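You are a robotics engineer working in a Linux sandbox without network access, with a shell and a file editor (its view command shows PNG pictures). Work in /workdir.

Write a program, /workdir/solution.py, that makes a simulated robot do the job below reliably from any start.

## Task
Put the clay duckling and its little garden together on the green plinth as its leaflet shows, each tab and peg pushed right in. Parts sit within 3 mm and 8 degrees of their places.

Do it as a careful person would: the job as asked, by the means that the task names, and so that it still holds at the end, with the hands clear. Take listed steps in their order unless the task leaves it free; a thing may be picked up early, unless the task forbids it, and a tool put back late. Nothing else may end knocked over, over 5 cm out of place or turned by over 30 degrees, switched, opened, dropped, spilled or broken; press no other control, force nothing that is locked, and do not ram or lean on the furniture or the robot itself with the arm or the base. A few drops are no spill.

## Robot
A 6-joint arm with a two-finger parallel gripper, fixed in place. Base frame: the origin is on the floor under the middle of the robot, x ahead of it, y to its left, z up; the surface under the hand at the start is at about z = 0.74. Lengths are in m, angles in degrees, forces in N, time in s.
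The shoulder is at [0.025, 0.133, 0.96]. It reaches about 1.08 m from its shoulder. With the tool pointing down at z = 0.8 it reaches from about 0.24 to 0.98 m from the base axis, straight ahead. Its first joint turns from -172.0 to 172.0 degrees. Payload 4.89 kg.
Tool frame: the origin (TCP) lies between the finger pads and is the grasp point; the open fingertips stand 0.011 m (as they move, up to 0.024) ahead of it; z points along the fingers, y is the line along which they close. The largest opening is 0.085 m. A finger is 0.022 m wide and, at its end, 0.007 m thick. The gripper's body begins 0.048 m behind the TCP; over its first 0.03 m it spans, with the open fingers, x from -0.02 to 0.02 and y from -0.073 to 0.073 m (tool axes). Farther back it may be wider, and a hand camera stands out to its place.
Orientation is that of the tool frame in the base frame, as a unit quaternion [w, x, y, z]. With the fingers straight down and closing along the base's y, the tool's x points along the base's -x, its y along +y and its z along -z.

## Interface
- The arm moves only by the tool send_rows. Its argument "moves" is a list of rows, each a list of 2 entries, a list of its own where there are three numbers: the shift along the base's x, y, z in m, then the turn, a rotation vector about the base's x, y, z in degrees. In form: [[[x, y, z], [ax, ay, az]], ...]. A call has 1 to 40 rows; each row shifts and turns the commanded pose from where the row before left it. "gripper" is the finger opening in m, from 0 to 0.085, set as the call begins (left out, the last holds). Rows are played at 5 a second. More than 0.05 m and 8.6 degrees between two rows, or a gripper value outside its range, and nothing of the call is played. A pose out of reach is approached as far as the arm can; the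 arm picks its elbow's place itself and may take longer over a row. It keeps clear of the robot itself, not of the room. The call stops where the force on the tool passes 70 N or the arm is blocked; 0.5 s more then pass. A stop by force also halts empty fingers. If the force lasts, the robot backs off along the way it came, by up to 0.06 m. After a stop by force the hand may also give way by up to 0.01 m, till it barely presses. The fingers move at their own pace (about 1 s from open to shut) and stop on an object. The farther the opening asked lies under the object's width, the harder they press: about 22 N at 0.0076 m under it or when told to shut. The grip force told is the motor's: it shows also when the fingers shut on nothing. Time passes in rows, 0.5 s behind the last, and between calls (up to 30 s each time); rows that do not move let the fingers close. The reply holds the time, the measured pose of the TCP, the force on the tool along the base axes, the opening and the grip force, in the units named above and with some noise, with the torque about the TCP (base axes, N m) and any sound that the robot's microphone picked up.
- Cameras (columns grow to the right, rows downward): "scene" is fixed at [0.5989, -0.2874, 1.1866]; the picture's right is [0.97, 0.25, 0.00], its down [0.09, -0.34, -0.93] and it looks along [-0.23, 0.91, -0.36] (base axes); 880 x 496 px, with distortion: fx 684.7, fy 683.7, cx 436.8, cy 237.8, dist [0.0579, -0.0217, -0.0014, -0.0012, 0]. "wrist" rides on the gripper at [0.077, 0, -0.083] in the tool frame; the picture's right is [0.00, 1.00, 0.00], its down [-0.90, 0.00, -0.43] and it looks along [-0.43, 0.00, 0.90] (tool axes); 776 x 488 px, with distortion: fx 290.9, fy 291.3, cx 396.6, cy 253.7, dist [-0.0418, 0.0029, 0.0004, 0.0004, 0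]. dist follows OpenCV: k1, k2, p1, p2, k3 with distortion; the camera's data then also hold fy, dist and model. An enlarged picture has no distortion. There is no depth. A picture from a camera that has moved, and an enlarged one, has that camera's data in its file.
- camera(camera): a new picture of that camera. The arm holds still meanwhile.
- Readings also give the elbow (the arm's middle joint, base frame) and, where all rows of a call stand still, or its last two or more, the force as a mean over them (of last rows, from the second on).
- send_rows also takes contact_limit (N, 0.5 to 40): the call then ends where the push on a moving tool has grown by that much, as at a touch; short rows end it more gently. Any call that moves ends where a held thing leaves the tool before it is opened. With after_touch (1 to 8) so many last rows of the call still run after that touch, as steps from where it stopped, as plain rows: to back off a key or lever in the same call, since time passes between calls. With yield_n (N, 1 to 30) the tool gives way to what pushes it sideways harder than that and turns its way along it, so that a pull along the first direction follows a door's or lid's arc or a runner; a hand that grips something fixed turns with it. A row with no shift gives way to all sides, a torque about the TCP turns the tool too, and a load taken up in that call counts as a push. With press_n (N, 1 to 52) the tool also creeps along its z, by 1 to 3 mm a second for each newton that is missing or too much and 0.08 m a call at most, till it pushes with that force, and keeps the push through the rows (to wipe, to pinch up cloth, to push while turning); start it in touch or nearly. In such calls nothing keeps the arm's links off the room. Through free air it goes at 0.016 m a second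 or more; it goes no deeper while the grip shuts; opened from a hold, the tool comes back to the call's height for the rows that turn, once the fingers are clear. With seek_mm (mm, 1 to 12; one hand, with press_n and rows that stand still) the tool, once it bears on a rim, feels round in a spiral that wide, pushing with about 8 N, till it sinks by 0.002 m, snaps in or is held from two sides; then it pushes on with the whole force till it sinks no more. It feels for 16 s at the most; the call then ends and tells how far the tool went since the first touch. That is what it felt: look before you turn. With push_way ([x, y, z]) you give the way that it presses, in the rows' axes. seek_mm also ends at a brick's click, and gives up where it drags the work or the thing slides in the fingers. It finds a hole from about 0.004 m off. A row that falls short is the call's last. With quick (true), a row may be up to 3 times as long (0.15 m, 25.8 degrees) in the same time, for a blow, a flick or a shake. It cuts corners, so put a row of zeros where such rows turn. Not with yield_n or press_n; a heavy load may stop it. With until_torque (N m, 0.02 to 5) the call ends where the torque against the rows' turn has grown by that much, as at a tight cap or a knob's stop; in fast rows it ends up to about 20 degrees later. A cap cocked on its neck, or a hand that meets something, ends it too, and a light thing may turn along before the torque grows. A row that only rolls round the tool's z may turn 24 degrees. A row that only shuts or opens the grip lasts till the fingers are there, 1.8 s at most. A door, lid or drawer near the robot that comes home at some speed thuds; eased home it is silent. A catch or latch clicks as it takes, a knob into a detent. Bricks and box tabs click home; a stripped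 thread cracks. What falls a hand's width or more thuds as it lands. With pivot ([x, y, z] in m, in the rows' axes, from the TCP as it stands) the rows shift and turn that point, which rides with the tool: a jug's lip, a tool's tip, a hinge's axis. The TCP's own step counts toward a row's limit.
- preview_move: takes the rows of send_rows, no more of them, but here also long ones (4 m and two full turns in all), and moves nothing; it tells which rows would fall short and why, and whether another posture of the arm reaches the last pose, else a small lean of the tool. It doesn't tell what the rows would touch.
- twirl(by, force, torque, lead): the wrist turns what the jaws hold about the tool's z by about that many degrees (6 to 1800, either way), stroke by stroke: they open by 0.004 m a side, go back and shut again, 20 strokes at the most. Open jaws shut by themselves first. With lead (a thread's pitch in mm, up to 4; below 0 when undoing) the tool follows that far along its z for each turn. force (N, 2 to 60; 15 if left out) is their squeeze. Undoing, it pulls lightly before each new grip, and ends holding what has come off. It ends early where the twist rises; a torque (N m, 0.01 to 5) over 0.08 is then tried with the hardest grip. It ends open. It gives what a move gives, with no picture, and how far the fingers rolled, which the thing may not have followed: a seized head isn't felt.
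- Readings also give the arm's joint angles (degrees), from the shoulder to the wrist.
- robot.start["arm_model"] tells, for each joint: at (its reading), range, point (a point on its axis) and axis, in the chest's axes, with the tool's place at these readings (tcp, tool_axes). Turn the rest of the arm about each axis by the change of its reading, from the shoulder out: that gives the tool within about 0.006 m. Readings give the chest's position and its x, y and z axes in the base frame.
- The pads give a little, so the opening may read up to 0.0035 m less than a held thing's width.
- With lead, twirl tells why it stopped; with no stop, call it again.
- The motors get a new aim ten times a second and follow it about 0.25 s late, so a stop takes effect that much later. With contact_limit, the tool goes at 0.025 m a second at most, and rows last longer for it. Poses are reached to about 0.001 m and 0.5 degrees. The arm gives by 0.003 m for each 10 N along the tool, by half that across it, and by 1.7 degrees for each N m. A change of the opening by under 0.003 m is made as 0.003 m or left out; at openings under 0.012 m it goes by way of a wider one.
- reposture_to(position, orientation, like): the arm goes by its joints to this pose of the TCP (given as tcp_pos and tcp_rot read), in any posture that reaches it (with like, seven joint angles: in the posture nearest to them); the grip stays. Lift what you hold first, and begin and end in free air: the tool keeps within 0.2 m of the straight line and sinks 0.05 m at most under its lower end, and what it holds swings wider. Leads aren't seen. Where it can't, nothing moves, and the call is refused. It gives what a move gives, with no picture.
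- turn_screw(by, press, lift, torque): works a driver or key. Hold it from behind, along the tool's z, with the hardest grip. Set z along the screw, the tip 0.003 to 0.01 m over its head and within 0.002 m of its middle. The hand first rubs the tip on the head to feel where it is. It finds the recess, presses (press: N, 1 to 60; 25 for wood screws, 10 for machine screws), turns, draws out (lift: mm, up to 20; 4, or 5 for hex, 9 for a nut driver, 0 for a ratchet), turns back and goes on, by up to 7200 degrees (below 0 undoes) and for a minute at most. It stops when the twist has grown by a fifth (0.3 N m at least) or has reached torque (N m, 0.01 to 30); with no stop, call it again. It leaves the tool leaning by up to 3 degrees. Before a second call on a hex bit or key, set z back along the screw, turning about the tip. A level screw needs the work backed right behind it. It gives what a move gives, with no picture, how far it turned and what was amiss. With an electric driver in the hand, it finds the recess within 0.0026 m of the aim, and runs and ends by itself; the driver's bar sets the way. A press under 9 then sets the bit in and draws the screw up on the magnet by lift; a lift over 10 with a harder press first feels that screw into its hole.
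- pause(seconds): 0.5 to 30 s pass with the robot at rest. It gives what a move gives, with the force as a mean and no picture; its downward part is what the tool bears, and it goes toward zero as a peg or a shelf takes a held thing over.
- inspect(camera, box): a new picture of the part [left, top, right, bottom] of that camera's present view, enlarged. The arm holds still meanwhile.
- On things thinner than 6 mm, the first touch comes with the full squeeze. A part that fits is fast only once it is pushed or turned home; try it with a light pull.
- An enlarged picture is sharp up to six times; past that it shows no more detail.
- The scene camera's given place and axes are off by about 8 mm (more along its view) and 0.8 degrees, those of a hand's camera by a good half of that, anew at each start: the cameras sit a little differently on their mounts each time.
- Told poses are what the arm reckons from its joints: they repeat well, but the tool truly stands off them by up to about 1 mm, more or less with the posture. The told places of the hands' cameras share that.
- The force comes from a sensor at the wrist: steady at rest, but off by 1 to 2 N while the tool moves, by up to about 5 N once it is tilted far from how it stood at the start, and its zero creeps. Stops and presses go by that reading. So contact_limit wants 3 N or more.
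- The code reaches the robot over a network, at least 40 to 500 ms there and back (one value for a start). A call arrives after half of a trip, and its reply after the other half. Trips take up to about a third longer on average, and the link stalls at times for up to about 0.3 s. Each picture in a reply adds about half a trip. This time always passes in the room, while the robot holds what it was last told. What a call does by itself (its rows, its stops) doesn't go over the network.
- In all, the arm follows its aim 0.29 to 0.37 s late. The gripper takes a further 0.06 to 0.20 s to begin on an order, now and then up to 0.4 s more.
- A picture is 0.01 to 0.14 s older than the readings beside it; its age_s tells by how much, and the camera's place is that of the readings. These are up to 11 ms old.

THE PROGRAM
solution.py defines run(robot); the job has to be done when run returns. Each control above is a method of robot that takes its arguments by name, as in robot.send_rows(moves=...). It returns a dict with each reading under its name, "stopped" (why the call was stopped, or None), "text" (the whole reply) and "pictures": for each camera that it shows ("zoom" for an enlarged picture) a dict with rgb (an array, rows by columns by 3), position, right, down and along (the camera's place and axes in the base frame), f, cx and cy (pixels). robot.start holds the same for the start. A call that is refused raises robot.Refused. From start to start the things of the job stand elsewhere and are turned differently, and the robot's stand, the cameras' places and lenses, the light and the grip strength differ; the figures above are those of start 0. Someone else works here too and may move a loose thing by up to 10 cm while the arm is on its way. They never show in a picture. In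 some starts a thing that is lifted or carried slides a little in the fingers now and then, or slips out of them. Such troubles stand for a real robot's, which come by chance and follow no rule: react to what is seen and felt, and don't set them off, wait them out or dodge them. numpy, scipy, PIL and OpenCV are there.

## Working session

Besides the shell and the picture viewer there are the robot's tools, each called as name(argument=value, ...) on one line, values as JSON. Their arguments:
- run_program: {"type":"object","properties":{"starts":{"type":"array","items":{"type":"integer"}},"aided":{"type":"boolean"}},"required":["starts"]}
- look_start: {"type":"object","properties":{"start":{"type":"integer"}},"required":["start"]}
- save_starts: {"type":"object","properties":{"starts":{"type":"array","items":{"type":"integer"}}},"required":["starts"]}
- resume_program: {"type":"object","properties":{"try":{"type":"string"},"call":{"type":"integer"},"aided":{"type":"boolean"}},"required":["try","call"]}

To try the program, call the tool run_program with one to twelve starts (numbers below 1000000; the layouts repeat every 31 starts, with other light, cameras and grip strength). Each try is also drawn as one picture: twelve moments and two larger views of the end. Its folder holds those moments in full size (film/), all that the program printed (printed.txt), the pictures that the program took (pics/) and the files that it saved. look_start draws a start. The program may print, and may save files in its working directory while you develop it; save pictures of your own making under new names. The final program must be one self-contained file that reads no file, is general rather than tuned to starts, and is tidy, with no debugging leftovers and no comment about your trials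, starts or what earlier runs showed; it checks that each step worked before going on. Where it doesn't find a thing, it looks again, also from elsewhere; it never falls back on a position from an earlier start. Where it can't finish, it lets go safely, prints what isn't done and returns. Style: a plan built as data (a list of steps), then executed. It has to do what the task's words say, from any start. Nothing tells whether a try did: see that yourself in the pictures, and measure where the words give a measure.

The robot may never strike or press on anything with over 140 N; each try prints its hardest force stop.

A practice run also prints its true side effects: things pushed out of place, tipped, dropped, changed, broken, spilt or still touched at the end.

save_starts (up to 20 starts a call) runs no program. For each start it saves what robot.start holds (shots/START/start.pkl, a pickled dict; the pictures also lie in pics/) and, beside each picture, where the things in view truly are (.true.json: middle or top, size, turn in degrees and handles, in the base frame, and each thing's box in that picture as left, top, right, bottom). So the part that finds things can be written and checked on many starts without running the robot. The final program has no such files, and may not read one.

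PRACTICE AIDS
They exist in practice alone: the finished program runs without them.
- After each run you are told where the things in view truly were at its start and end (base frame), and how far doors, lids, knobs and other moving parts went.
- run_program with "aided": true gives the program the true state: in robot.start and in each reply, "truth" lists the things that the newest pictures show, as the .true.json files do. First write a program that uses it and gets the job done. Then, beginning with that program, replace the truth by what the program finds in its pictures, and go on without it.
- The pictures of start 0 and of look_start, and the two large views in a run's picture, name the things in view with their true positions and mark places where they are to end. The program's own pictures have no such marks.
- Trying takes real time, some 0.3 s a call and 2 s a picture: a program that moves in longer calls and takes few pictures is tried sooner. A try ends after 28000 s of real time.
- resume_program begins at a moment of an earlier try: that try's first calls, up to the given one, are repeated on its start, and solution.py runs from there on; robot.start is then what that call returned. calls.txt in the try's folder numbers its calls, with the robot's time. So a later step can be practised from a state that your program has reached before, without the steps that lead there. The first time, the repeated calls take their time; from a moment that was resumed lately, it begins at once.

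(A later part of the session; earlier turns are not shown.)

```bash
cd /workdir && cat src/a_head.py src/b0_paint.py src/b_shape.py src/c_kit.py
```

```text
"""Builds the clay duckling and its garden on the green plinth, in the order of the leaflet.

Every part is known by its shape.  Shapes are fitted to the edges in the pictures, on the table
and again in the hand; grips and arm paths are chosen against a model of all that stands around;
each part is then felt into its hole, pushed home and checked by sight.

Poses are 4 x 4 matrices in the base frame (m).  The kit's measures are written in mm.
"""
import copy
import itertools
from collections import namedtuple
from functools import cache, cached_property

import cv2
import numpy as np
from scipy.spatial import ConvexHull
from scipy.spatial.distance import cdist
from scipy.spatial.transform import Rotation

MM = 1e-3
X, Y, Z = np.eye(3)


# ---------------------------------------------------------------- geometry

def unit(v):
    v = np.asarray(v, float)
    return v / np.maximum(np.linalg.norm(v, axis=-1, keepdims=True), 1e-12)


def pose(rotation=None, at=(0, 0, 0)):
    T = np.eye(4)
    if rotation is not None:
        T[:3, :3] = rotation
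    T[:3, 3] = at
    return T


def shift(v):
    return pose(None, v)


def turn(axis, degrees, about=(0, 0, 0)):
    R = Rotation.from_rotvec(unit(axis) * np.radians(degrees)).as_matrix()
    return pose(R, np.asarray(about) - R @ about)


def inv(T):
    return np.linalg.inv(T)


def frames(y, z, at):
    """A stack of poses with these z axes and origins, and y axes as near to the given ones as can be."""
    x = unit(np.cross(y, z))
    T = np.tile(np.eye(4), (*x.shape[:-1], 1, 1))
    T[..., :3, 0], T[..., :3, 1], T[..., :3, 2], T[..., :3, 3] = x, np.cross(unit(z), x), unit(z), at
    return T


def apply(T, points):
    """The points as moved by a pose, or by each of a stack of poses."""
    return points @ T[..., :3, :3].swapaxes(-1, -2) + (T[:3, 3] if T.ndim == 2 else T[:, None, :3, 3])


def rotvec(R):
    return Rotation.from_matrix(R[:3, :3]).as_rotvec()


def nudge(x):
    """The pose for six small numbers: a shift and a rotation vector."""
    return pose(Rotation.from_rotvec(x[3:]).as_matrix(), x[:3])


def angle(a, b):
    return np.degrees(np.arccos(np.clip(unit(a) @ unit(b), -1, 1)))


def turn_between(A, B):
    return np.degrees(np.linalg.norm(rotvec(A[:3, :3].T @ B[:3, :3])))


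def heading(degrees):
    a = np.radians(degrees)
    return np.stack([np.cos(a), np.sin(a), 0 * a], -1)


def bearing(v):
    return np.degrees(np.arctan2(v[1], v[0]))


def align(a, b):
    """The least rotation that takes direction a to direction b."""
    axis = np.cross(unit(a), unit(b))
    if np.linalg.norm(axis) < 1e-9:
        axis = np.cross(a, X if abs(unit(a)[0]) < 0.9 else Y)
    return turn(axis, angle(a, b))


def ball_points(n):
    k = np.arange(n) + 0.5
    z, a = 1 - 2 * k / n, np.pi * (1 + 5 ** 0.5) * k
    return np.c_[np.sqrt(1 - z * z) * np.cos(a), np.sqrt(1 - z * z) * np.sin(a), z]


# ---------------------------------------------------------------- colours

# (red - green, blue - green) as shares of the sum of the three, and how far they stray
PAINTS = {
    'white': ((0.041, -0.043), 0.028), 'wood': ((0.106, -0.117), 0.040), 'green': ((-0.080, -0.210), 0.045),
    'orange': ((0.345, -0.222), 0.065), 'red': ((0.500, -0.022), 0.085), 'yellow': ((0.156, -0.370), 0.070),
    'blue': ((-0.126, 0.142), 0.055), 'pink': ((0.228, 0.030), 0.055), 'mint': ((-0.078, -0.047), 0.035),
    'purple': ((0.148, 0.190), 0.075), 'leaf': ((-0.210, -0.295), 0.090), 'belly': ((0.090, -0.240), 0.050),
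    'cream': ((0.062, -0.080), 0.035), 'mat': ((-0.205, -0.015), 0.055), 'block': ((0.148, -0.125), 0.040),
    'dark': ((0, 0), 10.0),
}
PAINT_NAMES = list(PAINTS)
PAINT_HUE = np.array([hue for hue, _ in PAINTS.values()])
PAINT_SPREAD = np.array([spread for _, spread in PAINTS.values()])
OUTLINE, CREASE, MARK = 0, 1, 2


def hue_of(rgb):
    total = rgb.sum(-1, keepdims=True) + 6
    return (rgb[..., [0, 2]] - rgb[..., 1:2]) / total


def likeness(hue, paint):
    """How much the hues look like the paints (given by number), from 0 to 1."""
    off = ((hue - PAINT_HUE[paint]) ** 2).sum(-1) / PAINT_SPREAD[paint] ** 2
    return 1 / (1 + off * off / 4)


def painted(hue, paint):
    """Where the hues look like that paint, and more so than like any ground that they may lie on."""
    off = {p: np.linalg.norm(hue - np.float32(PAINTS[p][0]), axis=-1) for p in {paint, 'wood', 'block', 'mat', 'green'}}
    return (off[paint] < 1.5 * PAINTS[paint][1]) & (off[paint] <= np.min(list(off.values()), axis=0))


# ---------------------------------------------------------------- shapes

def lathe(profile, n=24):
    """Corners of a turned piece from its (radius, height) pairs."""
    a = np.arange(n) * 2 * np.pi / n
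    return np.vstack([np.c_[r * np.cos(a), r * np.sin(a), np.full(n, z)] for r, z in profile])


def blob(centre, radii, n=160):
    return ball_points(n) * radii + centre


def prism(*levels):
    """Corners of a piece with a rectangular section from its (width, thickness, height) levels."""
    return np.array([[sx * w / 2, sy * t / 2, z] for w, t, z in levels
                     for sx, sy in ((1, 1), (-1, 1), (-1, -1), (1, -1))], float)


def circle(x, y, z, radius, n=16):
    return lathe([(radius, z)], n) + [x, y, 0]


def slot(width, thickness, n=4):
    corners = prism((width, thickness, 0))
    return np.vstack([np.linspace(a, b, n, endpoint=False) for a, b in zip(corners, np.roll(corners, -1, 0))])


def on_ball(outline, frame, centre, radius):
    """An outline, carried along the frame's z onto a ball: its points and their normals."""
    p, d = apply(frame, outline) - centre, frame[:3, 2]
    along = p @ d
    p = p + np.outer(np.sqrt(radius ** 2 - (p * p).sum(1) + along ** 2) - along, d)
    return p + centre, unit(p)


class Shape:
    """Convex pieces (paint, corners) and marks on them (paint, outline, normals), given in mm."""

    def __init__(self, pieces, marks=()):
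        self.corners, self.planes, self.balls, self.paints, self.skin, rows = [], [], [], [], [], []
        count = 0
        for paint, corners in pieces:
            corners = np.asarray(corners, float) * MM
            hull = ConvexHull(corners)
            normals = hull.equations[:, :3]
            faceted = len(corners) <= 12
            for k in range(3):
                a, b = hull.simplices[:, (k + 1) % 3], hull.simplices[:, (k + 2) % 3]
                other = hull.neighbors[:, k]
                keep = (other > np.arange(len(other))) & ((normals * normals[other]).sum(1) < 0.99999)
                n1, n2 = normals[keep], normals[other[keep]]
                rows.append(np.c_[a[keep] + count, b[keep] + count, n1, n2, unit(n1 + n2),
                                  np.tile([PAINT_NAMES.index(paint), CREASE if faceted else OUTLINE], (keep.sum(), 1))])
            middle = (corners.min(0) + corners.max(0)) / 2
            self.corners.append(corners)
            self.planes.append(np.unique(hull.equations.round(7), axis=0))
            self.balls.append(np.r_[middle, np.linalg.norm(corners - middle, axis=1).max()])
            self.paints.append(paint)
            self.skin.append((corners[hull.simplices], normals))
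            count += len(corners)
        self.points = np.vstack(self.corners)
        self.marks = [(paint, np.asarray(line) * MM, np.broadcast_to(normals, np.shape(line)))
                      for paint, line, normals in marks]
        for paint, line, normals in self.marks:
            a = np.arange(len(line))
            b = np.roll(a, -1)
            out = np.cross(line[b] - line[a], normals)
            out *= np.sign((out * (line - line.mean(0))).sum())
            rows.append(np.c_[a + count, b + count, normals, normals, unit(out),
                              np.tile([PAINT_NAMES.index(paint), MARK], (len(a), 1))])
            count += len(line)
        self.vertices = np.vstack([self.points] + [line for _, line, _ in self.marks])
        edges = np.vstack(rows)
        self.ends, self.paint, self.kind = edges[:, :2].astype(int), edges[:, 11].astype(int), edges[:, 12]
        self.left, self.right, self.out = edges[:, 2:5], edges[:, 5:8], edges[:, 8:11]
        self.low, self.high = self.points.min(0), self.points.max(0)
        self.middle = (self.low + self.high) / 2
        self.radius = np.linalg.norm(self.points - self.middle, axis=1).max()

    def depth(self, points):
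        """About how far the points lie outside the shape (negative inside)."""
        batches = np.array_split(points, len(points) // 1000 + 1)
        return np.min([np.concatenate([(batch @ p[:, :3].T + p[:, 3]).max(1) for batch in batches])
                       for p in self.planes], axis=0)

    def speckle(self, count):
        """Points spread over the surface, with their normals, paints and shares of the area."""
        triangles, normals = (np.concatenate([s[k] for s in self.skin]) for k in range(2))
        paints = np.concatenate([np.full(len(s[1]), PAINT_NAMES.index(p)) for s, p in zip(self.skin, self.paints)])
        areas = np.linalg.norm(np.cross(*(triangles[:, k] - triangles[:, 0] for k in (1, 2))), axis=1) / 2
        rng = np.random.default_rng(0)
        k = rng.choice(len(areas), 12 * count, p=areas / areas.sum())
        points = (triangles[k] * rng.dirichlet([1, 1, 1], len(k))[:, :, None]).sum(1)
        outside = self.depth(points) > -0.05 * MM
        points, k = points[outside], k[outside]
        chosen, gap = [0], np.full(len(points), np.inf)
        while len(chosen) < count:
            gap = np.minimum(gap, np.linalg.norm(points - points[chosen[-1]], axis=1))
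            chosen.append(gap.argmax())
        k = k[chosen]
        return points[chosen], normals[k], paints[k], np.full(count, areas.sum() * outside.mean() / count)

    def beads(self, skin):
        """Balls (centre, radius) that together enclose the points on its surface, and little more."""
        inside = np.stack(np.meshgrid(*[np.linspace(a, b, 21) for a, b in zip(self.low, self.high)]), -1).reshape(-1, 3)
        inside = np.vstack([inside] + [np.linspace(c[0], c.mean(0), 2) for c in self.corners] + [skin])
        reach = 0.9 * MM - 1.03 * self.depth(inside)
        apart = cdist(inside[reach > 0], skin)
        covers, left, beads = apart < reach[reach > 0, None], np.ones(len(skin), bool), []
        while left.mean() > 0.005:
            k = (covers & left).sum(1).argmax()
            beads.append([*inside[reach > 0][k], apart[k, covers[k]].max()])
            left &= ~covers[k]
        return np.array(beads)

    def hides(self, eye, points):
        """Which of the points lie in or behind the shape, seen from the eye (all in its frame)."""
        rays = points - eye
        length = np.linalg.norm(rays, axis=1)
        rays = rays / length[:, None]
        hidden = np.zeros(len(points), bool)
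        for planes, ball in zip(self.planes, self.balls):
            along = rays @ (ball[:3] - eye)
            miss = ((ball[:3] - eye) ** 2).sum() - along ** 2
            near = np.flatnonzero((miss < ball[3] ** 2) & (along - ball[3] < length) & ~hidden)
            if len(near):
                slope = rays[near] @ planes[:, :3].T
                t = -(planes[:, :3] @ eye + planes[:, 3] + 0.03 * MM) / np.where(abs(slope) < 1e-9, 1e-9, slope)
                enter = np.where(slope < -1e-9, t, 0).max(1)
                leave = np.where(slope < -1e-9, np.inf, t).min(1)
                hidden[near] = (enter < leave) & (enter < length[near] - 0.6 * MM)
        return hidden


# ---------------------------------------------------------------- the kit

def tab(length):
    return 'wood', prism((5.4, 1.7, 0), (9.1, 4.1, 3), (9.1, 4.1, length))


def peg(length):
    return 'wood', lathe([(1.3, 0), (2.55, 3), (2.55, length)], 12)


def rounded(width, depth, radius, z):
    quarter = np.radians(np.linspace(0, 90, 7))
    return np.vstack([np.c_[sx * (width / 2 - radius) + radius * np.cos(quarter + k * np.pi / 2),
                            sy * (depth / 2 - radius) + radius * np.sin(quarter + k * np.pi / 2), np.full(7, z)]
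                      for k, (sx, sy) in enumerate(((1, 1), (-1, 1), (-1, -1), (1, -1)))])


def facing(azimuth, elevation, origin):
    """A frame whose z looks that way and whose x is level."""
    return shift(origin) @ turn(Z, azimuth + 90) @ turn(X, 90 - elevation)


def post_hole(top):
    return [('dark', slot(*SOCKET) + [0, 0, top], Z), ('dark', slot(*SOCKET), -Z)]


class Part:
    """A part of the kit.  Its z points out of its hole, its x along the width of its tab.

    It is best gripped by the pieces of its main paint, unless other points are given.  It fits its place in so many
    turns about z; if it is blind, only its underside shows how it is turned.  Rests are the ways up in which it lies.
    """

    def __init__(self, name, paint, pieces, marks=(), grip=None, turns=1, rests=(), blind=False):
        self.name, self.paint, self.shape = name, paint, Shape(pieces, marks)
        self.grip = MM * (np.vstack([points for own, points in pieces if own == paint]) if grip is None else grip)
        self.stems = [MM * points for own, points in pieces if own == 'wood']
        self.rests = unit(np.reshape(rests, (-1, 3)))
        self.turns = np.array([turn(Z, 360 * k / turns) for k in range(turns)])
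        self.round, self.blind = turns > 2, blind

    @cached_property
    def beads(self):
        return self.shape.beads(self.shape.speckle(300)[0])

    @cached_property
    def spots(self):
        """Points on its surface and on its marks, with their normals, paints and areas."""
        spots = self.shape.speckle(300)
        for paint, line, normals in self.shape.marks:
            points = (line[::len(line) // 4] + line.mean(0)) / 2
            more = points, np.tile(unit(normals.mean(0)), (4, 1)), [PAINT_NAMES.index(paint)] * 4, [50 * MM ** 2] * 4
            spots = [np.concatenate(pair) for pair in zip(spots, more)]
        return spots

    def at_rest(self, T):
        return any(angle(S[:3, :3] @ up, T[2, :3]) < 12 for up in self.rests for S in self.turns)

    def turn_between(self, A, B):
        """The angle between two of its poses, as far as it shows."""
        if self.round or self.blind:
            return angle(A[:3, 2], B[:3, 2])
        return min(turn_between(A, B @ S) for S in self.turns)


class Thing:
    """A part somewhere in the room, with how well it matched the pictures and whether it was seen from near."""

    def __init__(self, part, T):
        self.part, self.pose, self.near = part, T, False
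        self.score, self.evidence, self.doubt = 0, 0, None

    @property
    def middle(self):
        return apply(self.pose, self.part.shape.middle)

    def hides(self, eye, points):
        rays = points - eye
        share = np.clip(rays @ (self.middle - eye) / (rays * rays).sum(1), 0, 1)
        hidden = np.linalg.norm(eye + share[:, None] * rays - self.middle, axis=1) < self.part.shape.radius
        if hidden.any():
            back = inv(self.pose)
            hidden[hidden] = self.part.shape.hides(apply(back, eye), apply(back, points[hidden]))
        return hidden


FOOT_HOLES = [shift([side * 17, -26, 22]) @ turn(Z, side * 16) for side in (-1, 1)]
PEG_HOLES = {'toadstool': (-56, -30, 22), 'egg': (56, -30, 22), 'tulip': (58, 42, 22)}
BODY_HOLES = [facing(azimuth, elevation, (0, 0, 21.5)) for azimuth, elevation in ((90, 35), (0, 30), (180, 30))]
BEAK_HOLE = facing(-90, 18.5, (0, -20.6, 17.4))
POST_TOP, SOCKET = 123, (10.6, 6.6)

PLINTH = Part('plinth', 'green', [
    ('green', np.vstack([rounded(154, 116, 16, z) for z in (0, 22)])),
    ('wood', prism((10, 6, 22), (10, 6, POST_TOP - 4), (6, 2.5, POST_TOP)) + [0, 10, 0])],
    [('dark', circle(*at, 2.9), Z) for at in PEG_HOLES.values()]
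    + [('dark', apply(hole, slot(9.7, 4.7)), Z) for hole in FOOT_HOLES] + [('green', rounded(154, 116, 16, 22), Z)])
FOOT = Part('foot', 'orange', [
    tab(15), ('orange', np.vstack([blob([0, 4, 16.9], [6.8, 6.9, 6.4], 100), blob([0, -3.5, 17.3], [8, 6.9, 6.8], 100)])),
    ('orange', blob([0, -6.9, 16.7], [11.4, 7.7, 6], 100)), ('orange', blob([0, -10.6, 17.2], [5.8, 4.6, 4.6], 80)),
    *[('orange', blob([x, -7.7, 16.6], [5.3, 5.5, 5.2], 80)) for x in (-6.4, 6.4)]],
    rests=[(0, 0.7, 0.71), (-0.24, 0.72, 0.65), (-0.14, 0.26, -0.96)])
TULIP = Part('tulip', 'purple', [
    peg(13), ('leaf', lathe([(6.1, 11.8), (6.5, 13.7), (3.2, 17.6)])), ('leaf', lathe([(2.9, 13), (2.9, 41)], 12)),
    ('purple', lathe([(3.1, 38.7), (8.1, 42.4), (9.3, 47.7), (9.2, 54.2), (6.7, 59.2)]))],
    turns=24, rests=[(0, 1, 0.07)])
EGG = Part('egg', 'mint', [
    peg(13), ('mint', lathe([(5.4, 11.9), (9.6, 16), (11, 23.6), (9.2, 32.1), (5, 38.2), (2.1, 40)]))],
    turns=24, rests=[(0, 0.97, -0.24), Z])
TOADSTOOL = Part('toadstool', 'red', [
    peg(13), ('cream', lathe([(6.2, 11.8), (7.1, 15), (5.9, 32)])),
    ('red', lathe([(12.3, 31.2), (13.6, 34.5), (10.6, 41.2), (7, 43.8), (2, 45)]))],
    turns=24, rests=[(0, 0.92, 0.39), Z])
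BODY = Part('body', 'white', [
    ('white', lathe([(16.5, 0), (20.5, 3.7), (23.1, 7.4), (25.5, 12.4), (26.7, 18.4), (26.7, 23.9), (26, 29.4),
                     (24.1, 35), (21.4, 39.6), (18.3, 42.8), (15.7, 44.9), (13.6, 46)], 40))],
    post_hole(46) + [('dark', *on_ball(slot(9.6, 4.5), hole, (0, 0, 23), 26.8)) for hole in BODY_HOLES]
    + [('belly', *on_ball(circle(0, 0, 0, 9.7), facing(-90, -6, (0, 0, 23)), (0, 0, 23), 26.9))],
    rests=[Z])
TAIL = Part('tail', 'white', [
    tab(18), ('white', lathe([(2.6, 14.9), (5.8, 17.3), (7.2, 20.4), (7.5, 24.5), (6.5, 28.5), (3.3, 36.5), (1.3, 38.9)]))],
    turns=2, rests=[(0, 0.97, 0.25)])
WING = Part('wing', 'white', [
    tab(18), ('white', blob([0, 0, 28.1], [11.5, 6.5, 13.6])), ('white', blob([0, 0, 40.1], [3.6, 3.7, 6], 60)),
    *[('white', blob([x, 0, 37], [3.1, 3.6, 6], 60)) for x in (-7.9, 7.9)]],
    grip=np.array([[11.3, 0, 28.6], [-11.3, 0, 28.6], [0, 6.4, 28.1], [0, -6.4, 28.1]]),
    turns=2, rests=[(0.3, 0.95, 0.12), (-0.25, 0.96, 0.11), (0.1, 0.97, -0.21), (-0.2, 0.97, -0.12)])
COLLAR = Part('collar', 'blue', [
    ('blue', lathe([(18.3, 0), (19, 1), (19, 6.3), (16.6, 8.6)], 32)), ('blue', blob([0, -21.1, 3.5], [3.5, 3, 3.6], 60)),
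    *[('blue', blob([x, -20, 3.5], [7.7, 3.9, 5], 60)) for x in (-6.3, 6.3)]],
    post_hole(8.6), rests=[Z])
HEAD = Part('head', 'white', [
    ('white', lathe([(13.2, 0), (16.5, 2.9), (18.8, 5.8), (20.8, 9.7), (21.6, 14.4), (21.7, 18.7), (21.2, 23.1),
                     (19.4, 27.4), (16.8, 31), (14.1, 33.5), (10.5, 36)], 40) * [1, 0.955, 1])],
    post_hole(36) + [('dark', *on_ball(slot(9.6, 4.8), BEAK_HOLE, (0, 0, 18), 21))]
    + [('dark', *on_ball(circle(0, 0, 0, 2.2, 8), facing(a, 23.7, (0, 0, 18)), (0, 0, 18), 21.1)) for a in (-119.5, -60.5)],
    rests=[Z])
BEAK = Part('beak', 'yellow', [
    tab(15), ('yellow', lathe([(4.3, 14), (8, 15.5), (9.5, 18.7), (9, 23.8), (7.6, 27.5), (5.2, 29.5), (1.8, 30.9)])
              * [1, 0.63, 1])],
    turns=2, rests=[(0.06, 0.97, 0.22)])
HAT = Part('hat', 'red', [
    ('red', lathe([(21, 0), (22, 1.9), (21.2, 3.9)], 32)), ('yellow', lathe([(15, 3), (15, 8.3)], 32)),
    ('red', lathe([(14.5, 3), (14, 19.1), (13.3, 20.4), (9, 23)], 32))],
    [('dark', circle(0, 0, 23, 2.8), Z)], grip=lathe([(14.3, 13)], 48), turns=2, rests=[Z], blind=True)
BOBBLE = Part('bobble', 'pink', [peg(9), ('pink', blob([0, 0, 15.5], [8.6, 8.6, 8.5], 240))],
              turns=24, rests=[(0, 0.89, 0.46), Z])
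LOOSE_PARTS = [FOOT, TULIP, EGG, TOADSTOOL, BODY, TAIL, WING, COLLAR, HEAD, BEAK, HAT, BOBBLE]


def board(name, paint, width, depth, height):
    top = slot(width, depth, 1) + [0, 0, height]
    return Part(name, paint, [(paint, prism((width, depth, 0), (width, depth, height)))], [(paint, top, Z)], turns=2)


TABLE = 0.74
MAT = Part('mat', 'mat', [('mat', prism((640, 300, -0.2), (640, 300, 0)))])
BLOCKS = [board('slotted block', 'block', 180, 116, 20), board('drilled block', 'block', 204, 56, 20)]
LEAFLET = Part('leaflet', 'white', [('white', prism((420, 1, 0), (420, 1, 300)))])
LEAN = turn(X, -30) @ shift([0, 0, 5 * MM])
# low and high corners in the mat's frame (m): two walls, then the other kit with its leaflet
FURNITURE = np.array([[[-1, -2, -1], [-0.333, 2, 2]], [[-2, 0.36, -1], [2, 1, 2]],
                      [[0.36, -0.145, -1], [1, 0.15, 0.025]], [[0.39, -0.135, -1], [1, 0.15, 0.09]],
                      [[0.57, -0.1, -1], [1, 0.4, 0.3]], [[0.43, 0.16, -1], [1, 0.4, 0.3]]])
WORK_AREA = np.array([[-0.334, -0.42, -1], [0.385, 0.29, 1]])

# A step puts a part on a seat in its host's frame; depth is the way from the first touch to the seat (m).
Step = namedtuple('Step', 'name part host seat depth')


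def into(name, part, host, mouth, depth):
    """The step that sinks a part so deep into a hole (mm)."""
    seat = mouth @ shift(-depth * Z)
    return Step(name, part, host, pose(seat[:3, :3], seat[:3, 3] * MM), depth * MM)


def onto_post(part, height):
    return into(part.name, part, PLINTH, shift([0, 10, POST_TOP]), POST_TOP - height)


PLAN = [
    into('left foot', FOOT, PLINTH, FOOT_HOLES[0], 12),
    into('right foot', FOOT, PLINTH, FOOT_HOLES[1], 12),
    into('toadstool', TOADSTOOL, PLINTH, shift(PEG_HOLES['toadstool']), 12),
    into('tulip', TULIP, PLINTH, shift(PEG_HOLES['tulip']), 12),
    into('egg', EGG, PLINTH, shift(PEG_HOLES['egg']), 12),
    onto_post(BODY, 22),
    into('tail', TAIL, BODY, BODY_HOLES[0] @ shift(28 * Z), 14),
    into('right wing', WING, BODY, BODY_HOLES[1] @ shift(27.6 * Z), 14),
    into('left wing', WING, BODY, BODY_HOLES[2] @ shift(27.6 * Z), 14),
    onto_post(COLLAR, 69.3),
    onto_post(HEAD, 78),
    into('beak', BEAK, HEAD, BEAK_HOLE, 11.5),
    onto_post(HAT, 114),
    into('bobble', BOBBLE, HAT, shift(23 * Z), 7),
]
```

```bash
cd /workdir && cat src/d_vision.py src/e_search.py
```

```text
# ---------------------------------------------------------------- fitting shapes to pictures

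class View:
    """A picture without distortion, with the camera's pose and the things that may block the sight."""

    def __init__(self, picture, mount=np.eye(4), gain=1.0, slack=0.3 * MM):
        axes = np.array([picture['right'], picture['down'], picture['along']]).T
        self.told = pose(Rotation.from_matrix(axes).as_matrix(), picture['position'])
        self.mount, self.pose, self.slack = mount, self.told @ mount, slack
        self.f, self.centre = picture['f'], np.array([picture['cx'], picture['cy']])
        self.rgb = cv2.GaussianBlur(picture['rgb'].astype(np.float32), (0, 0), 0.8) * np.float32(gain)
        self.size = np.array(self.rgb.shape[1::-1])
        self.hand, self.screens, self.ground = None, [], None

    @cached_property
    def hue(self):
        return hue_of(self.rgb)

    @property
    def eye(self):
        return self.pose[:3, 3]

    def project(self, points):
        p = apply(inv(self.pose), points)
        return p[..., :2] / np.maximum(p[..., 2:], 1e-3) * self.f + self.centre

    def rays(self, pixels):
        flat = (np.asarray(pixels, float) - self.centre) / self.f
        return unit(np.concatenate([flat, np.ones_like(flat[..., :1])], -1)) @ self.pose[:3, :3].T

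    def on_level(self, pixels, z):
        rays = self.rays(pixels)
        return self.eye + rays * (z - self.eye[2]) / np.minimum(rays[..., 2:], -1e-3)

    def shows(self, pixels, border=2):
        return ((pixels >= border) & (pixels <= self.size - 1 - border)).all(-1)

    def colours(self, pixels):
        p = pixels.astype(np.float32)
        return cv2.remap(self.rgb, p[..., 0], p[..., 1], cv2.INTER_LINEAR, borderMode=cv2.BORDER_REPLICATE)

    def screened(self, points, but=None):
        hidden = np.zeros(len(points), bool)
        for thing in self.screens:
            if thing is not but:
                hidden |= thing.hides(self.eye, points)
        return hidden


Contour = namedtuple('Contour', 'edge share points pixels normals paint kind spacing')


def contour(thing, view, count):
    """Evenly spread points on the edges of the thing that the view should show."""
    shape, T = thing.part.shape, thing.pose
    eye = apply(inv(T), view.eye)
    sight = eye - shape.vertices[shape.ends[:, 0]]
    left, right = (sight * shape.left).sum(1), (sight * shape.right).sum(1)
    outline = (left > 0) != (right > 0)
    facing = np.minimum(left, right) > 0.25 * np.linalg.norm(sight, axis=1)
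    edge = np.flatnonzero(outline | (facing & (shape.kind != OUTLINE)))
    kind = np.where(outline, OUTLINE, shape.kind)[edge]
    a, b = shape.vertices[shape.ends[edge].T]
    step = view.project(apply(T, b)) - view.project(apply(T, a))
    length = np.minimum(np.linalg.norm(step, axis=1), 900) * np.choose(kind.astype(int), [1, 0.5, 2.5]) + 1e-9
    reach = np.cumsum(length)
    at = (np.arange(count) + 0.5) / count * reach[-1]
    k = np.searchsorted(reach, at)
    share = 1 - (reach[k] - at) / length[k]
    points = a[k] + share[:, None] * (b - a)[k]
    world = apply(T, points)
    pixels = view.project(world)
    normals = unit(step[k][:, ::-1] * [1, -1])
    outward = view.project(apply(T, points + 0.1 * MM * shape.out[edge[k]])) - pixels
    normals *= np.where((normals * outward).sum(1) < 0, -1, 1)[:, None]
    keep = view.shows(pixels, 4) & ((world - view.eye) @ view.pose[:3, 2] > 0.02)
    keep[keep] = ~(shape.hides(eye, points[keep]) | view.screened(world[keep], thing))
    fields = edge[k], share, points, pixels, normals, shape.paint[edge[k]], kind[k]
    return Contour(*(field[keep] for field in fields), reach[-1] / count)


def seek_edges(view, line, reach):
    """How far along its normal each contour point finds its edge (px), how sure that is, and how much it was due."""
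    if not len(line.pixels):
        return np.zeros((3, 0))
    reach = int(np.ceil(max(reach, 2)))
    steps = np.arange(-reach - 4, reach + 5)
    rgb = view.colours(line.pixels[:, None] + steps[None, :, None] * line.normals[:, None])
    hue, light = hue_of(rgb), np.log(rgb.sum(-1) + 30)
    like = likeness(hue, line.paint[:, None])
    inner, outer = like[:, :-6], like[:, 6:]
    rise = (light[:, 4:-2] - light[:, 2:-4])
    change = np.hypot(0.3 * rise, np.linalg.norm(hue[:, 4:-2] - hue[:, 2:-4], axis=-1))
    hole = (line.paint == PAINT_NAMES.index('dark'))[:, None]
    crease = (line.kind == CREASE)[:, None]
    fitting = np.where(hole, rise > 0, np.where(crease, 0.5 * inner * outer, inner * (1 - 0.6 * outer)))
    slope = np.linalg.norm(rgb[:, 4:-2] - rgb[:, 2:-4], axis=-1)
    peak = (slope[:, 1:-1] >= slope[:, :-2]) & (slope[:, 1:-1] >= slope[:, 2:])
    sure = (fitting * change ** 2 / (change ** 2 + 0.035 ** 2))[:, 1:-1] * peak
    best = (sure * np.exp(-0.7 * (steps[4:-4] / reach) ** 2)).argmax(1)
    rows = np.arange(len(best))
    before, at, after = (slope[rows, best + k] for k in range(3))
    fine = np.clip(0.5 * (after - before) / np.maximum(2 * at - before - after, 1e-6), -0.5, 0.5)
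    faint = (line.paint == PAINT_NAMES.index('wood')) * like[:, -3:].mean(1)
    return steps[4:-4][best] + fine, sure[rows, best], np.where(crease[:, 0], 0.3, 1 - 0.75 * faint)


def pixel_size(view, point):
    return np.linalg.norm(view.eye - point) / view.f


def edge_equations(thing, view, reach, count):
    """The thing's contour in the view: its points, the ways across it, the gaps to the edges (m), how sure they are."""
    line = contour(thing, view, count)
    world = apply(thing.pose, line.points)
    local = apply(inv(view.pose), world)
    pixel = local[:, 2] / view.f
    offset, sure, due = seek_edges(view, line, reach / np.median(pixel) if len(pixel) else 0)
    across = np.c_[line.normals, -(line.normals * local[:, :2]).sum(1) / local[:, 2]] @ view.pose[:3, :3].T
    return world, across, offset * pixel, sure, pixel, due * line.spacing * pixel


FREE, RESTING, UPRIGHT, STILL = (20, 40, 40), (20, 2, 40), (40, 0.1, 20), (0.05, 0.02, 0.02)


def fit(things, leeways, views, reaches, mount=None):
    """Moves the things onto the edges in the views, which are sought within the reaches (mm) in turn.

    A leeway (mm, degrees of tilt, degrees about the vertical) says how far a pose may be off.  Each view may shift by its
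    slack; given a leeway for the mount, their common error is corrected too.  A thing's score is the share of
    its edges found, its evidence grows with their length, and doubt is the covariance of its pose.
    """
    views = [copy.copy(view) for view in views] if mount is None else views
    spreads = [[mm * MM] * 3 + list(np.radians([tilt, tilt, spin])) for mm, tilt, spin in [*leeways, mount or STILL]]
    trust = np.r_[np.ravel(spreads), np.repeat([view.slack for view in views], 3)] ** -2.0
    common, total = 6 * len(things), np.zeros(len(trust))
    for reach in np.array(reaches) * MM:
        found = []
        for (i, thing), (j, view) in itertools.product(enumerate(things), enumerate(views)):
            count = int(110 + 4000 * thing.part.shape.radius)
            world, across, gaps, sure, pixel, due = edge_equations(thing, view, reach, count)
            rows, axes = np.zeros((len(gaps), len(trust))), view.pose[:3, :3]
            rows[:, 6 * i:6 * i + 6] = np.c_[across, np.cross(world - thing.middle, across)]
            rows[:, common:common + 6] = -np.c_[across @ axes, np.cross(world - view.eye, across) @ axes]
            rows[:, common + 6 + 3 * j:][:, :3] = -across
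            found.append((rows, gaps, sure, pixel, due, np.full(len(gaps), i), np.full(len(gaps), 25 / count)))
        rows, gaps, sure, pixel, due, owner, share = map(np.concatenate, zip(*found))
        x = np.zeros(len(trust))
        for part in (0.8, 0.5, 0.35):
            spread = np.hypot(part * reach, 0.3 * pixel)
            weight = share * sure / (1 + ((gaps - rows @ x) / spread) ** 2) ** 2 / spread ** 2
            normal = (rows.T * weight) @ rows + np.diag(trust)
            x = np.linalg.solve(normal, (rows.T * weight) @ gaps - trust * total)
        total += x
        for thing, step in zip(things, x[:common].reshape(-1, 6)):
            thing.pose = shift(thing.middle) @ nudge(step) @ shift(-thing.middle) @ thing.pose
        for view, step in zip(views, x[common + 6:].reshape(-1, 3)):
            view.mount = view.mount @ nudge(x[common:common + 6])
            view.pose = shift(step) @ view.pose @ nudge(x[common:common + 6])
    hits = due * np.minimum(sure / 0.3, 1) / (1 + ((gaps - rows @ x) / spread) ** 2)
    for i, thing in enumerate(things):
        found, sought = hits[owner == i].sum(), due[owner == i].sum()
        thing.score, thing.evidence = found / (sought + 6 * MM), found - 0.3 * sought
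        thing.doubt = np.linalg.inv(normal)[6 * i:6 * i + 6, 6 * i:6 * i + 6]


# ---------------------------------------------------------------- finding things

def best_rectangle(votes, size, cell):
    """Where a rectangle covers the most votes and has the fewest round it: their mean, its turn, its middle's cell."""
    reach = int(np.hypot(*size) / 2 / cell) + 4
    offsets = np.stack(np.meshgrid(*[np.arange(-reach, reach + 1) * cell] * 2, [0]), -1)[:, :, 0]
    found = []
    for yaw in range(0, 180, 2):
        outside = (abs(apply(turn(Z, -yaw), offsets))[..., :2] - size / 2).max(-1) / cell
        inside = np.clip(0.5 - outside, 0, 1)
        stencil = 3 * inside - 2 * np.clip(3.5 - outside, 0, 1)
        match = cv2.filter2D(votes.astype(np.float32), -1, stencil, borderType=cv2.BORDER_CONSTANT)
        found.append((match.max() / inside.sum(), yaw, match.argmax()))
    return max(found)


def level_grid(middle, span, cell):
    steps = np.arange(-span, span, cell)
    return np.stack(np.meshgrid(middle[0] + steps, middle[1] + steps, [middle[2]]), -1)[:, :, 0]


def locate(part, views, middle, span, cell):
    """The pose in which a flat part's top best covers its paint, within a span round a point on the table."""
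    grid, size = level_grid([*middle[:2], TABLE], span, cell), np.ptp(part.shape.corners[0], axis=0)
    votes, voters = 0, 0.2
    for view in views:
        pixels = view.project(grid + size[2] * Z)
        seen = view.shows(pixels) & ~view.screened(grid.reshape(-1, 3) + 0.025 * Z).reshape(grid.shape[:2])
        votes, voters = votes + seen * (painted(hue_of(view.colours(pixels)), part.paint) - 0.2), voters + seen
    score, yaw, k = best_rectangle(votes / voters, size[:2], cell)
    thing = Thing(part, shift(grid.reshape(-1, 3)[k]) @ turn(Z, yaw))
    thing.score = score / 0.8
    return thing


def socket_turn(thing, view):
    """By how many degrees the dark socket in a part's underside is turned from its x; None if it doesn't show."""
    light = view.colours(view.project(apply(thing.pose, level_grid([0, 0, 0], 11 * MM, 0.25 * MM)))).sum(-1)
    score, yaw, _ = best_rectangle(1 - light / np.median(light), np.array(SOCKET) * MM, 0.25 * MM)
    return yaw if score > 0.12 else None


def blots(view, paint):
    """The middles and areas (px) of the spots of that paint on the open ground of a view."""
    mask = (painted(view.hue, paint) & view.ground).astype(np.uint8)
    pixel = (view.eye[2] - TABLE) / view.f
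    mask = cv2.morphologyEx(mask, cv2.MORPH_OPEN, np.ones((max(2, round(3 * MM / pixel)),) * 2))
    _, _, stats, middles = cv2.connectedComponentsWithStats(mask)
    return [(at, area) for at, area in zip(middles[1:], stats[1:, 4]) if area * pixel ** 2 > 45 * MM ** 2]


class Patch:
    """The square of a view round a point, at a fixed scale, as maps of the paints."""
    SCALE, HALF = 0.4 * MM, 125

    def __init__(self, view, point):
        self.view = view
        self.zoom = pixel_size(view, point) / self.SCALE
        self.origin = view.project(point) - self.HALF / self.zoom
        grid = np.stack(np.meshgrid(*[np.arange(2 * self.HALF + 1.0)] * 2), -1) / self.zoom + self.origin
        rgb = view.colours(grid)
        column, row = np.clip(np.rint(grid), 0, view.size - 1).astype(int).transpose(2, 0, 1)
        self.seen = view.shows(grid) & view.ground[row, column]
        light = rgb.sum(-1) + 10
        around = cv2.morphologyEx(light, cv2.MORPH_CLOSE, np.ones((23, 23), np.uint8))
        self.dark = np.clip((0.78 - light / around) / 0.2, 0, 1)
        self.hue = hue_of(rgb)

    def map(self, paint):
        if paint == 'dark':
            return self.dark
        return np.where(self.seen, likeness(self.hue, PAINT_NAMES.index(paint)), 0.5).astype(np.float32)

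    def place(self, points):
        return (self.view.project(points) - self.origin) * self.zoom

    def blot(self, paint):
        """The middle of the area of that paint that lies nearest to the middle of the patch."""
        mask = cv2.morphologyEx((painted(self.hue, paint) & self.seen).astype(np.uint8), cv2.MORPH_OPEN, np.ones((7, 7)))
        count, labels, stats, middles = cv2.connectedComponentsWithStats(mask)
        good = [k for k in range(1, count) if stats[k, 4] * self.SCALE ** 2 > 30 * MM ** 2]
        if not good:
            return None
        rows, columns = np.nonzero(np.isin(labels, good))
        nearest = np.hypot(rows - self.HALF, columns - self.HALF).argmin()
        return middles[labels[rows[nearest], columns[nearest]]]


def meet(eyes, rays, near):
    """The point nearest to all the rays, drawn slightly toward a first guess."""
    across = [np.eye(3) - np.outer(ray, ray) for ray in rays]
    return np.linalg.solve(sum(across) + 0.002 * np.eye(3), sum(a @ e for a, e in zip(across, eyes)) + 0.002 * near)


@cache
def orientations(part, resting):
    """Rotations that cover the ways in which the part rests on a table, or else all ways in which it may lie."""
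    if resting:
        poses = [turn(Z, a) @ align(up, Z) for up in part.rests for a in range(0, 360, 6)]
    elif part.round or part.blind:
        poses = [align(Z, axis) for axis in ball_points(400)]
    else:
        poses = [turn(Z, a) @ align(up, Z) for up in ball_points(170) for a in range(0, 360, 18)
                 if len(part.turns) == 1 or up[1] > -0.1]
    return np.array(poses)[:, :3, :3]


def search(part, rotations, patches, near, tries):
    """Poses of the part round a point that explain the colours in the patches, the best first."""
    points, normals, paints, areas = part.spots
    found = [(patch, patch.blot(part.paint)) for patch in patches]
    found = [(patch, blot) for patch, blot in found if blot is not None]
    if not found:
        return []
    centre = meet([p.view.eye for p, _ in found], [p.view.rays(b / p.zoom + p.origin) for p, b in found], near)
    main = paints == PAINT_NAMES.index(part.paint)
    core = points[main].mean(0)
    scores = np.zeros(len(rotations))
    for patch, blot in found:
        sight = unit(patch.view.eye - centre)
        weight = (np.maximum((sight @ rotations) @ normals.T, 0) * areas).astype(np.float32)
        flatten = (patch.place(centre + MM * np.eye(3)) - patch.place(centre)).T / MM
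        pixels = (flatten @ rotations).astype(np.float32) @ (points - core).T.astype(np.float32)
        mass = weight * main
        pixels += (blot - np.einsum('nk,nik->ni', mass, pixels) / mass.sum(1)[:, None])[:, :, None]
        column, row = np.clip(pixels + 0.5, 0, 2 * Patch.HALF).astype(np.int16).swapaxes(0, 1)
        own = patch.map(part.paint)
        for k in np.unique(paints):
            paint = PAINT_NAMES[k]
            value = 2 * patch.map(paint) - 1
            if paint != 'dark' and paint != part.paint:
                value = np.where(own > 0.5, 0, value * (0.4 if paint == 'wood' else 1))
            value = cv2.GaussianBlur(value.astype(np.float32), (0, 0), 2.5)
            mine = paints == k
            scores += (weight[:, mine] * (value[row[:, mine], column[:, mine]] + 0.6 * (paint == 'dark'))).sum(1)
    poses = []
    for k in np.argsort(-scores)[:300]:
        T = pose(rotations[k], centre - rotations[k] @ core)
        if all(part.turn_between(T, other) > 22 for other in poses):
            poses.append(T)
            if len(poses) == tries:
                break
    return poses


def lowest(thing):
    return apply(thing.pose, thing.part.shape.points)[:, 2].min()


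def identify(paint, views, near, tries, guesses=()):
    """The part of that paint, and its pose, that best matches the views round a point."""
    patches = [Patch(view, near) for view in views]
    trials = [(Thing(part, T), leeway) for part in LOOSE_PARTS if part.paint == paint for leeway in (RESTING, FREE)
              for T in search(part, orientations(part, leeway is RESTING), patches, near, tries)]
    trials += [(Thing(old.part, old.pose), RESTING if old.part.at_rest(old.pose) else FREE) for old in guesses]
    for reaches, keep in (((4, 3, 2), 5), ((2, 1.5, 1, 0.8, 0.7), 1)):
        for thing, leeway in trials:
            fit([thing], [leeway], views, reaches)
            sunk = np.clip((TABLE - lowest(thing)) / (6 * MM) - 0.4, 0, 1)
            thing.evidence += abs(thing.evidence) * (0.2 * (leeway is RESTING and thing.part.at_rest(thing.pose)) - sunk)
        trials = sorted(trials, key=lambda trial: -trial[0].evidence)[:keep]
    return trials[0][0] if trials else None
```

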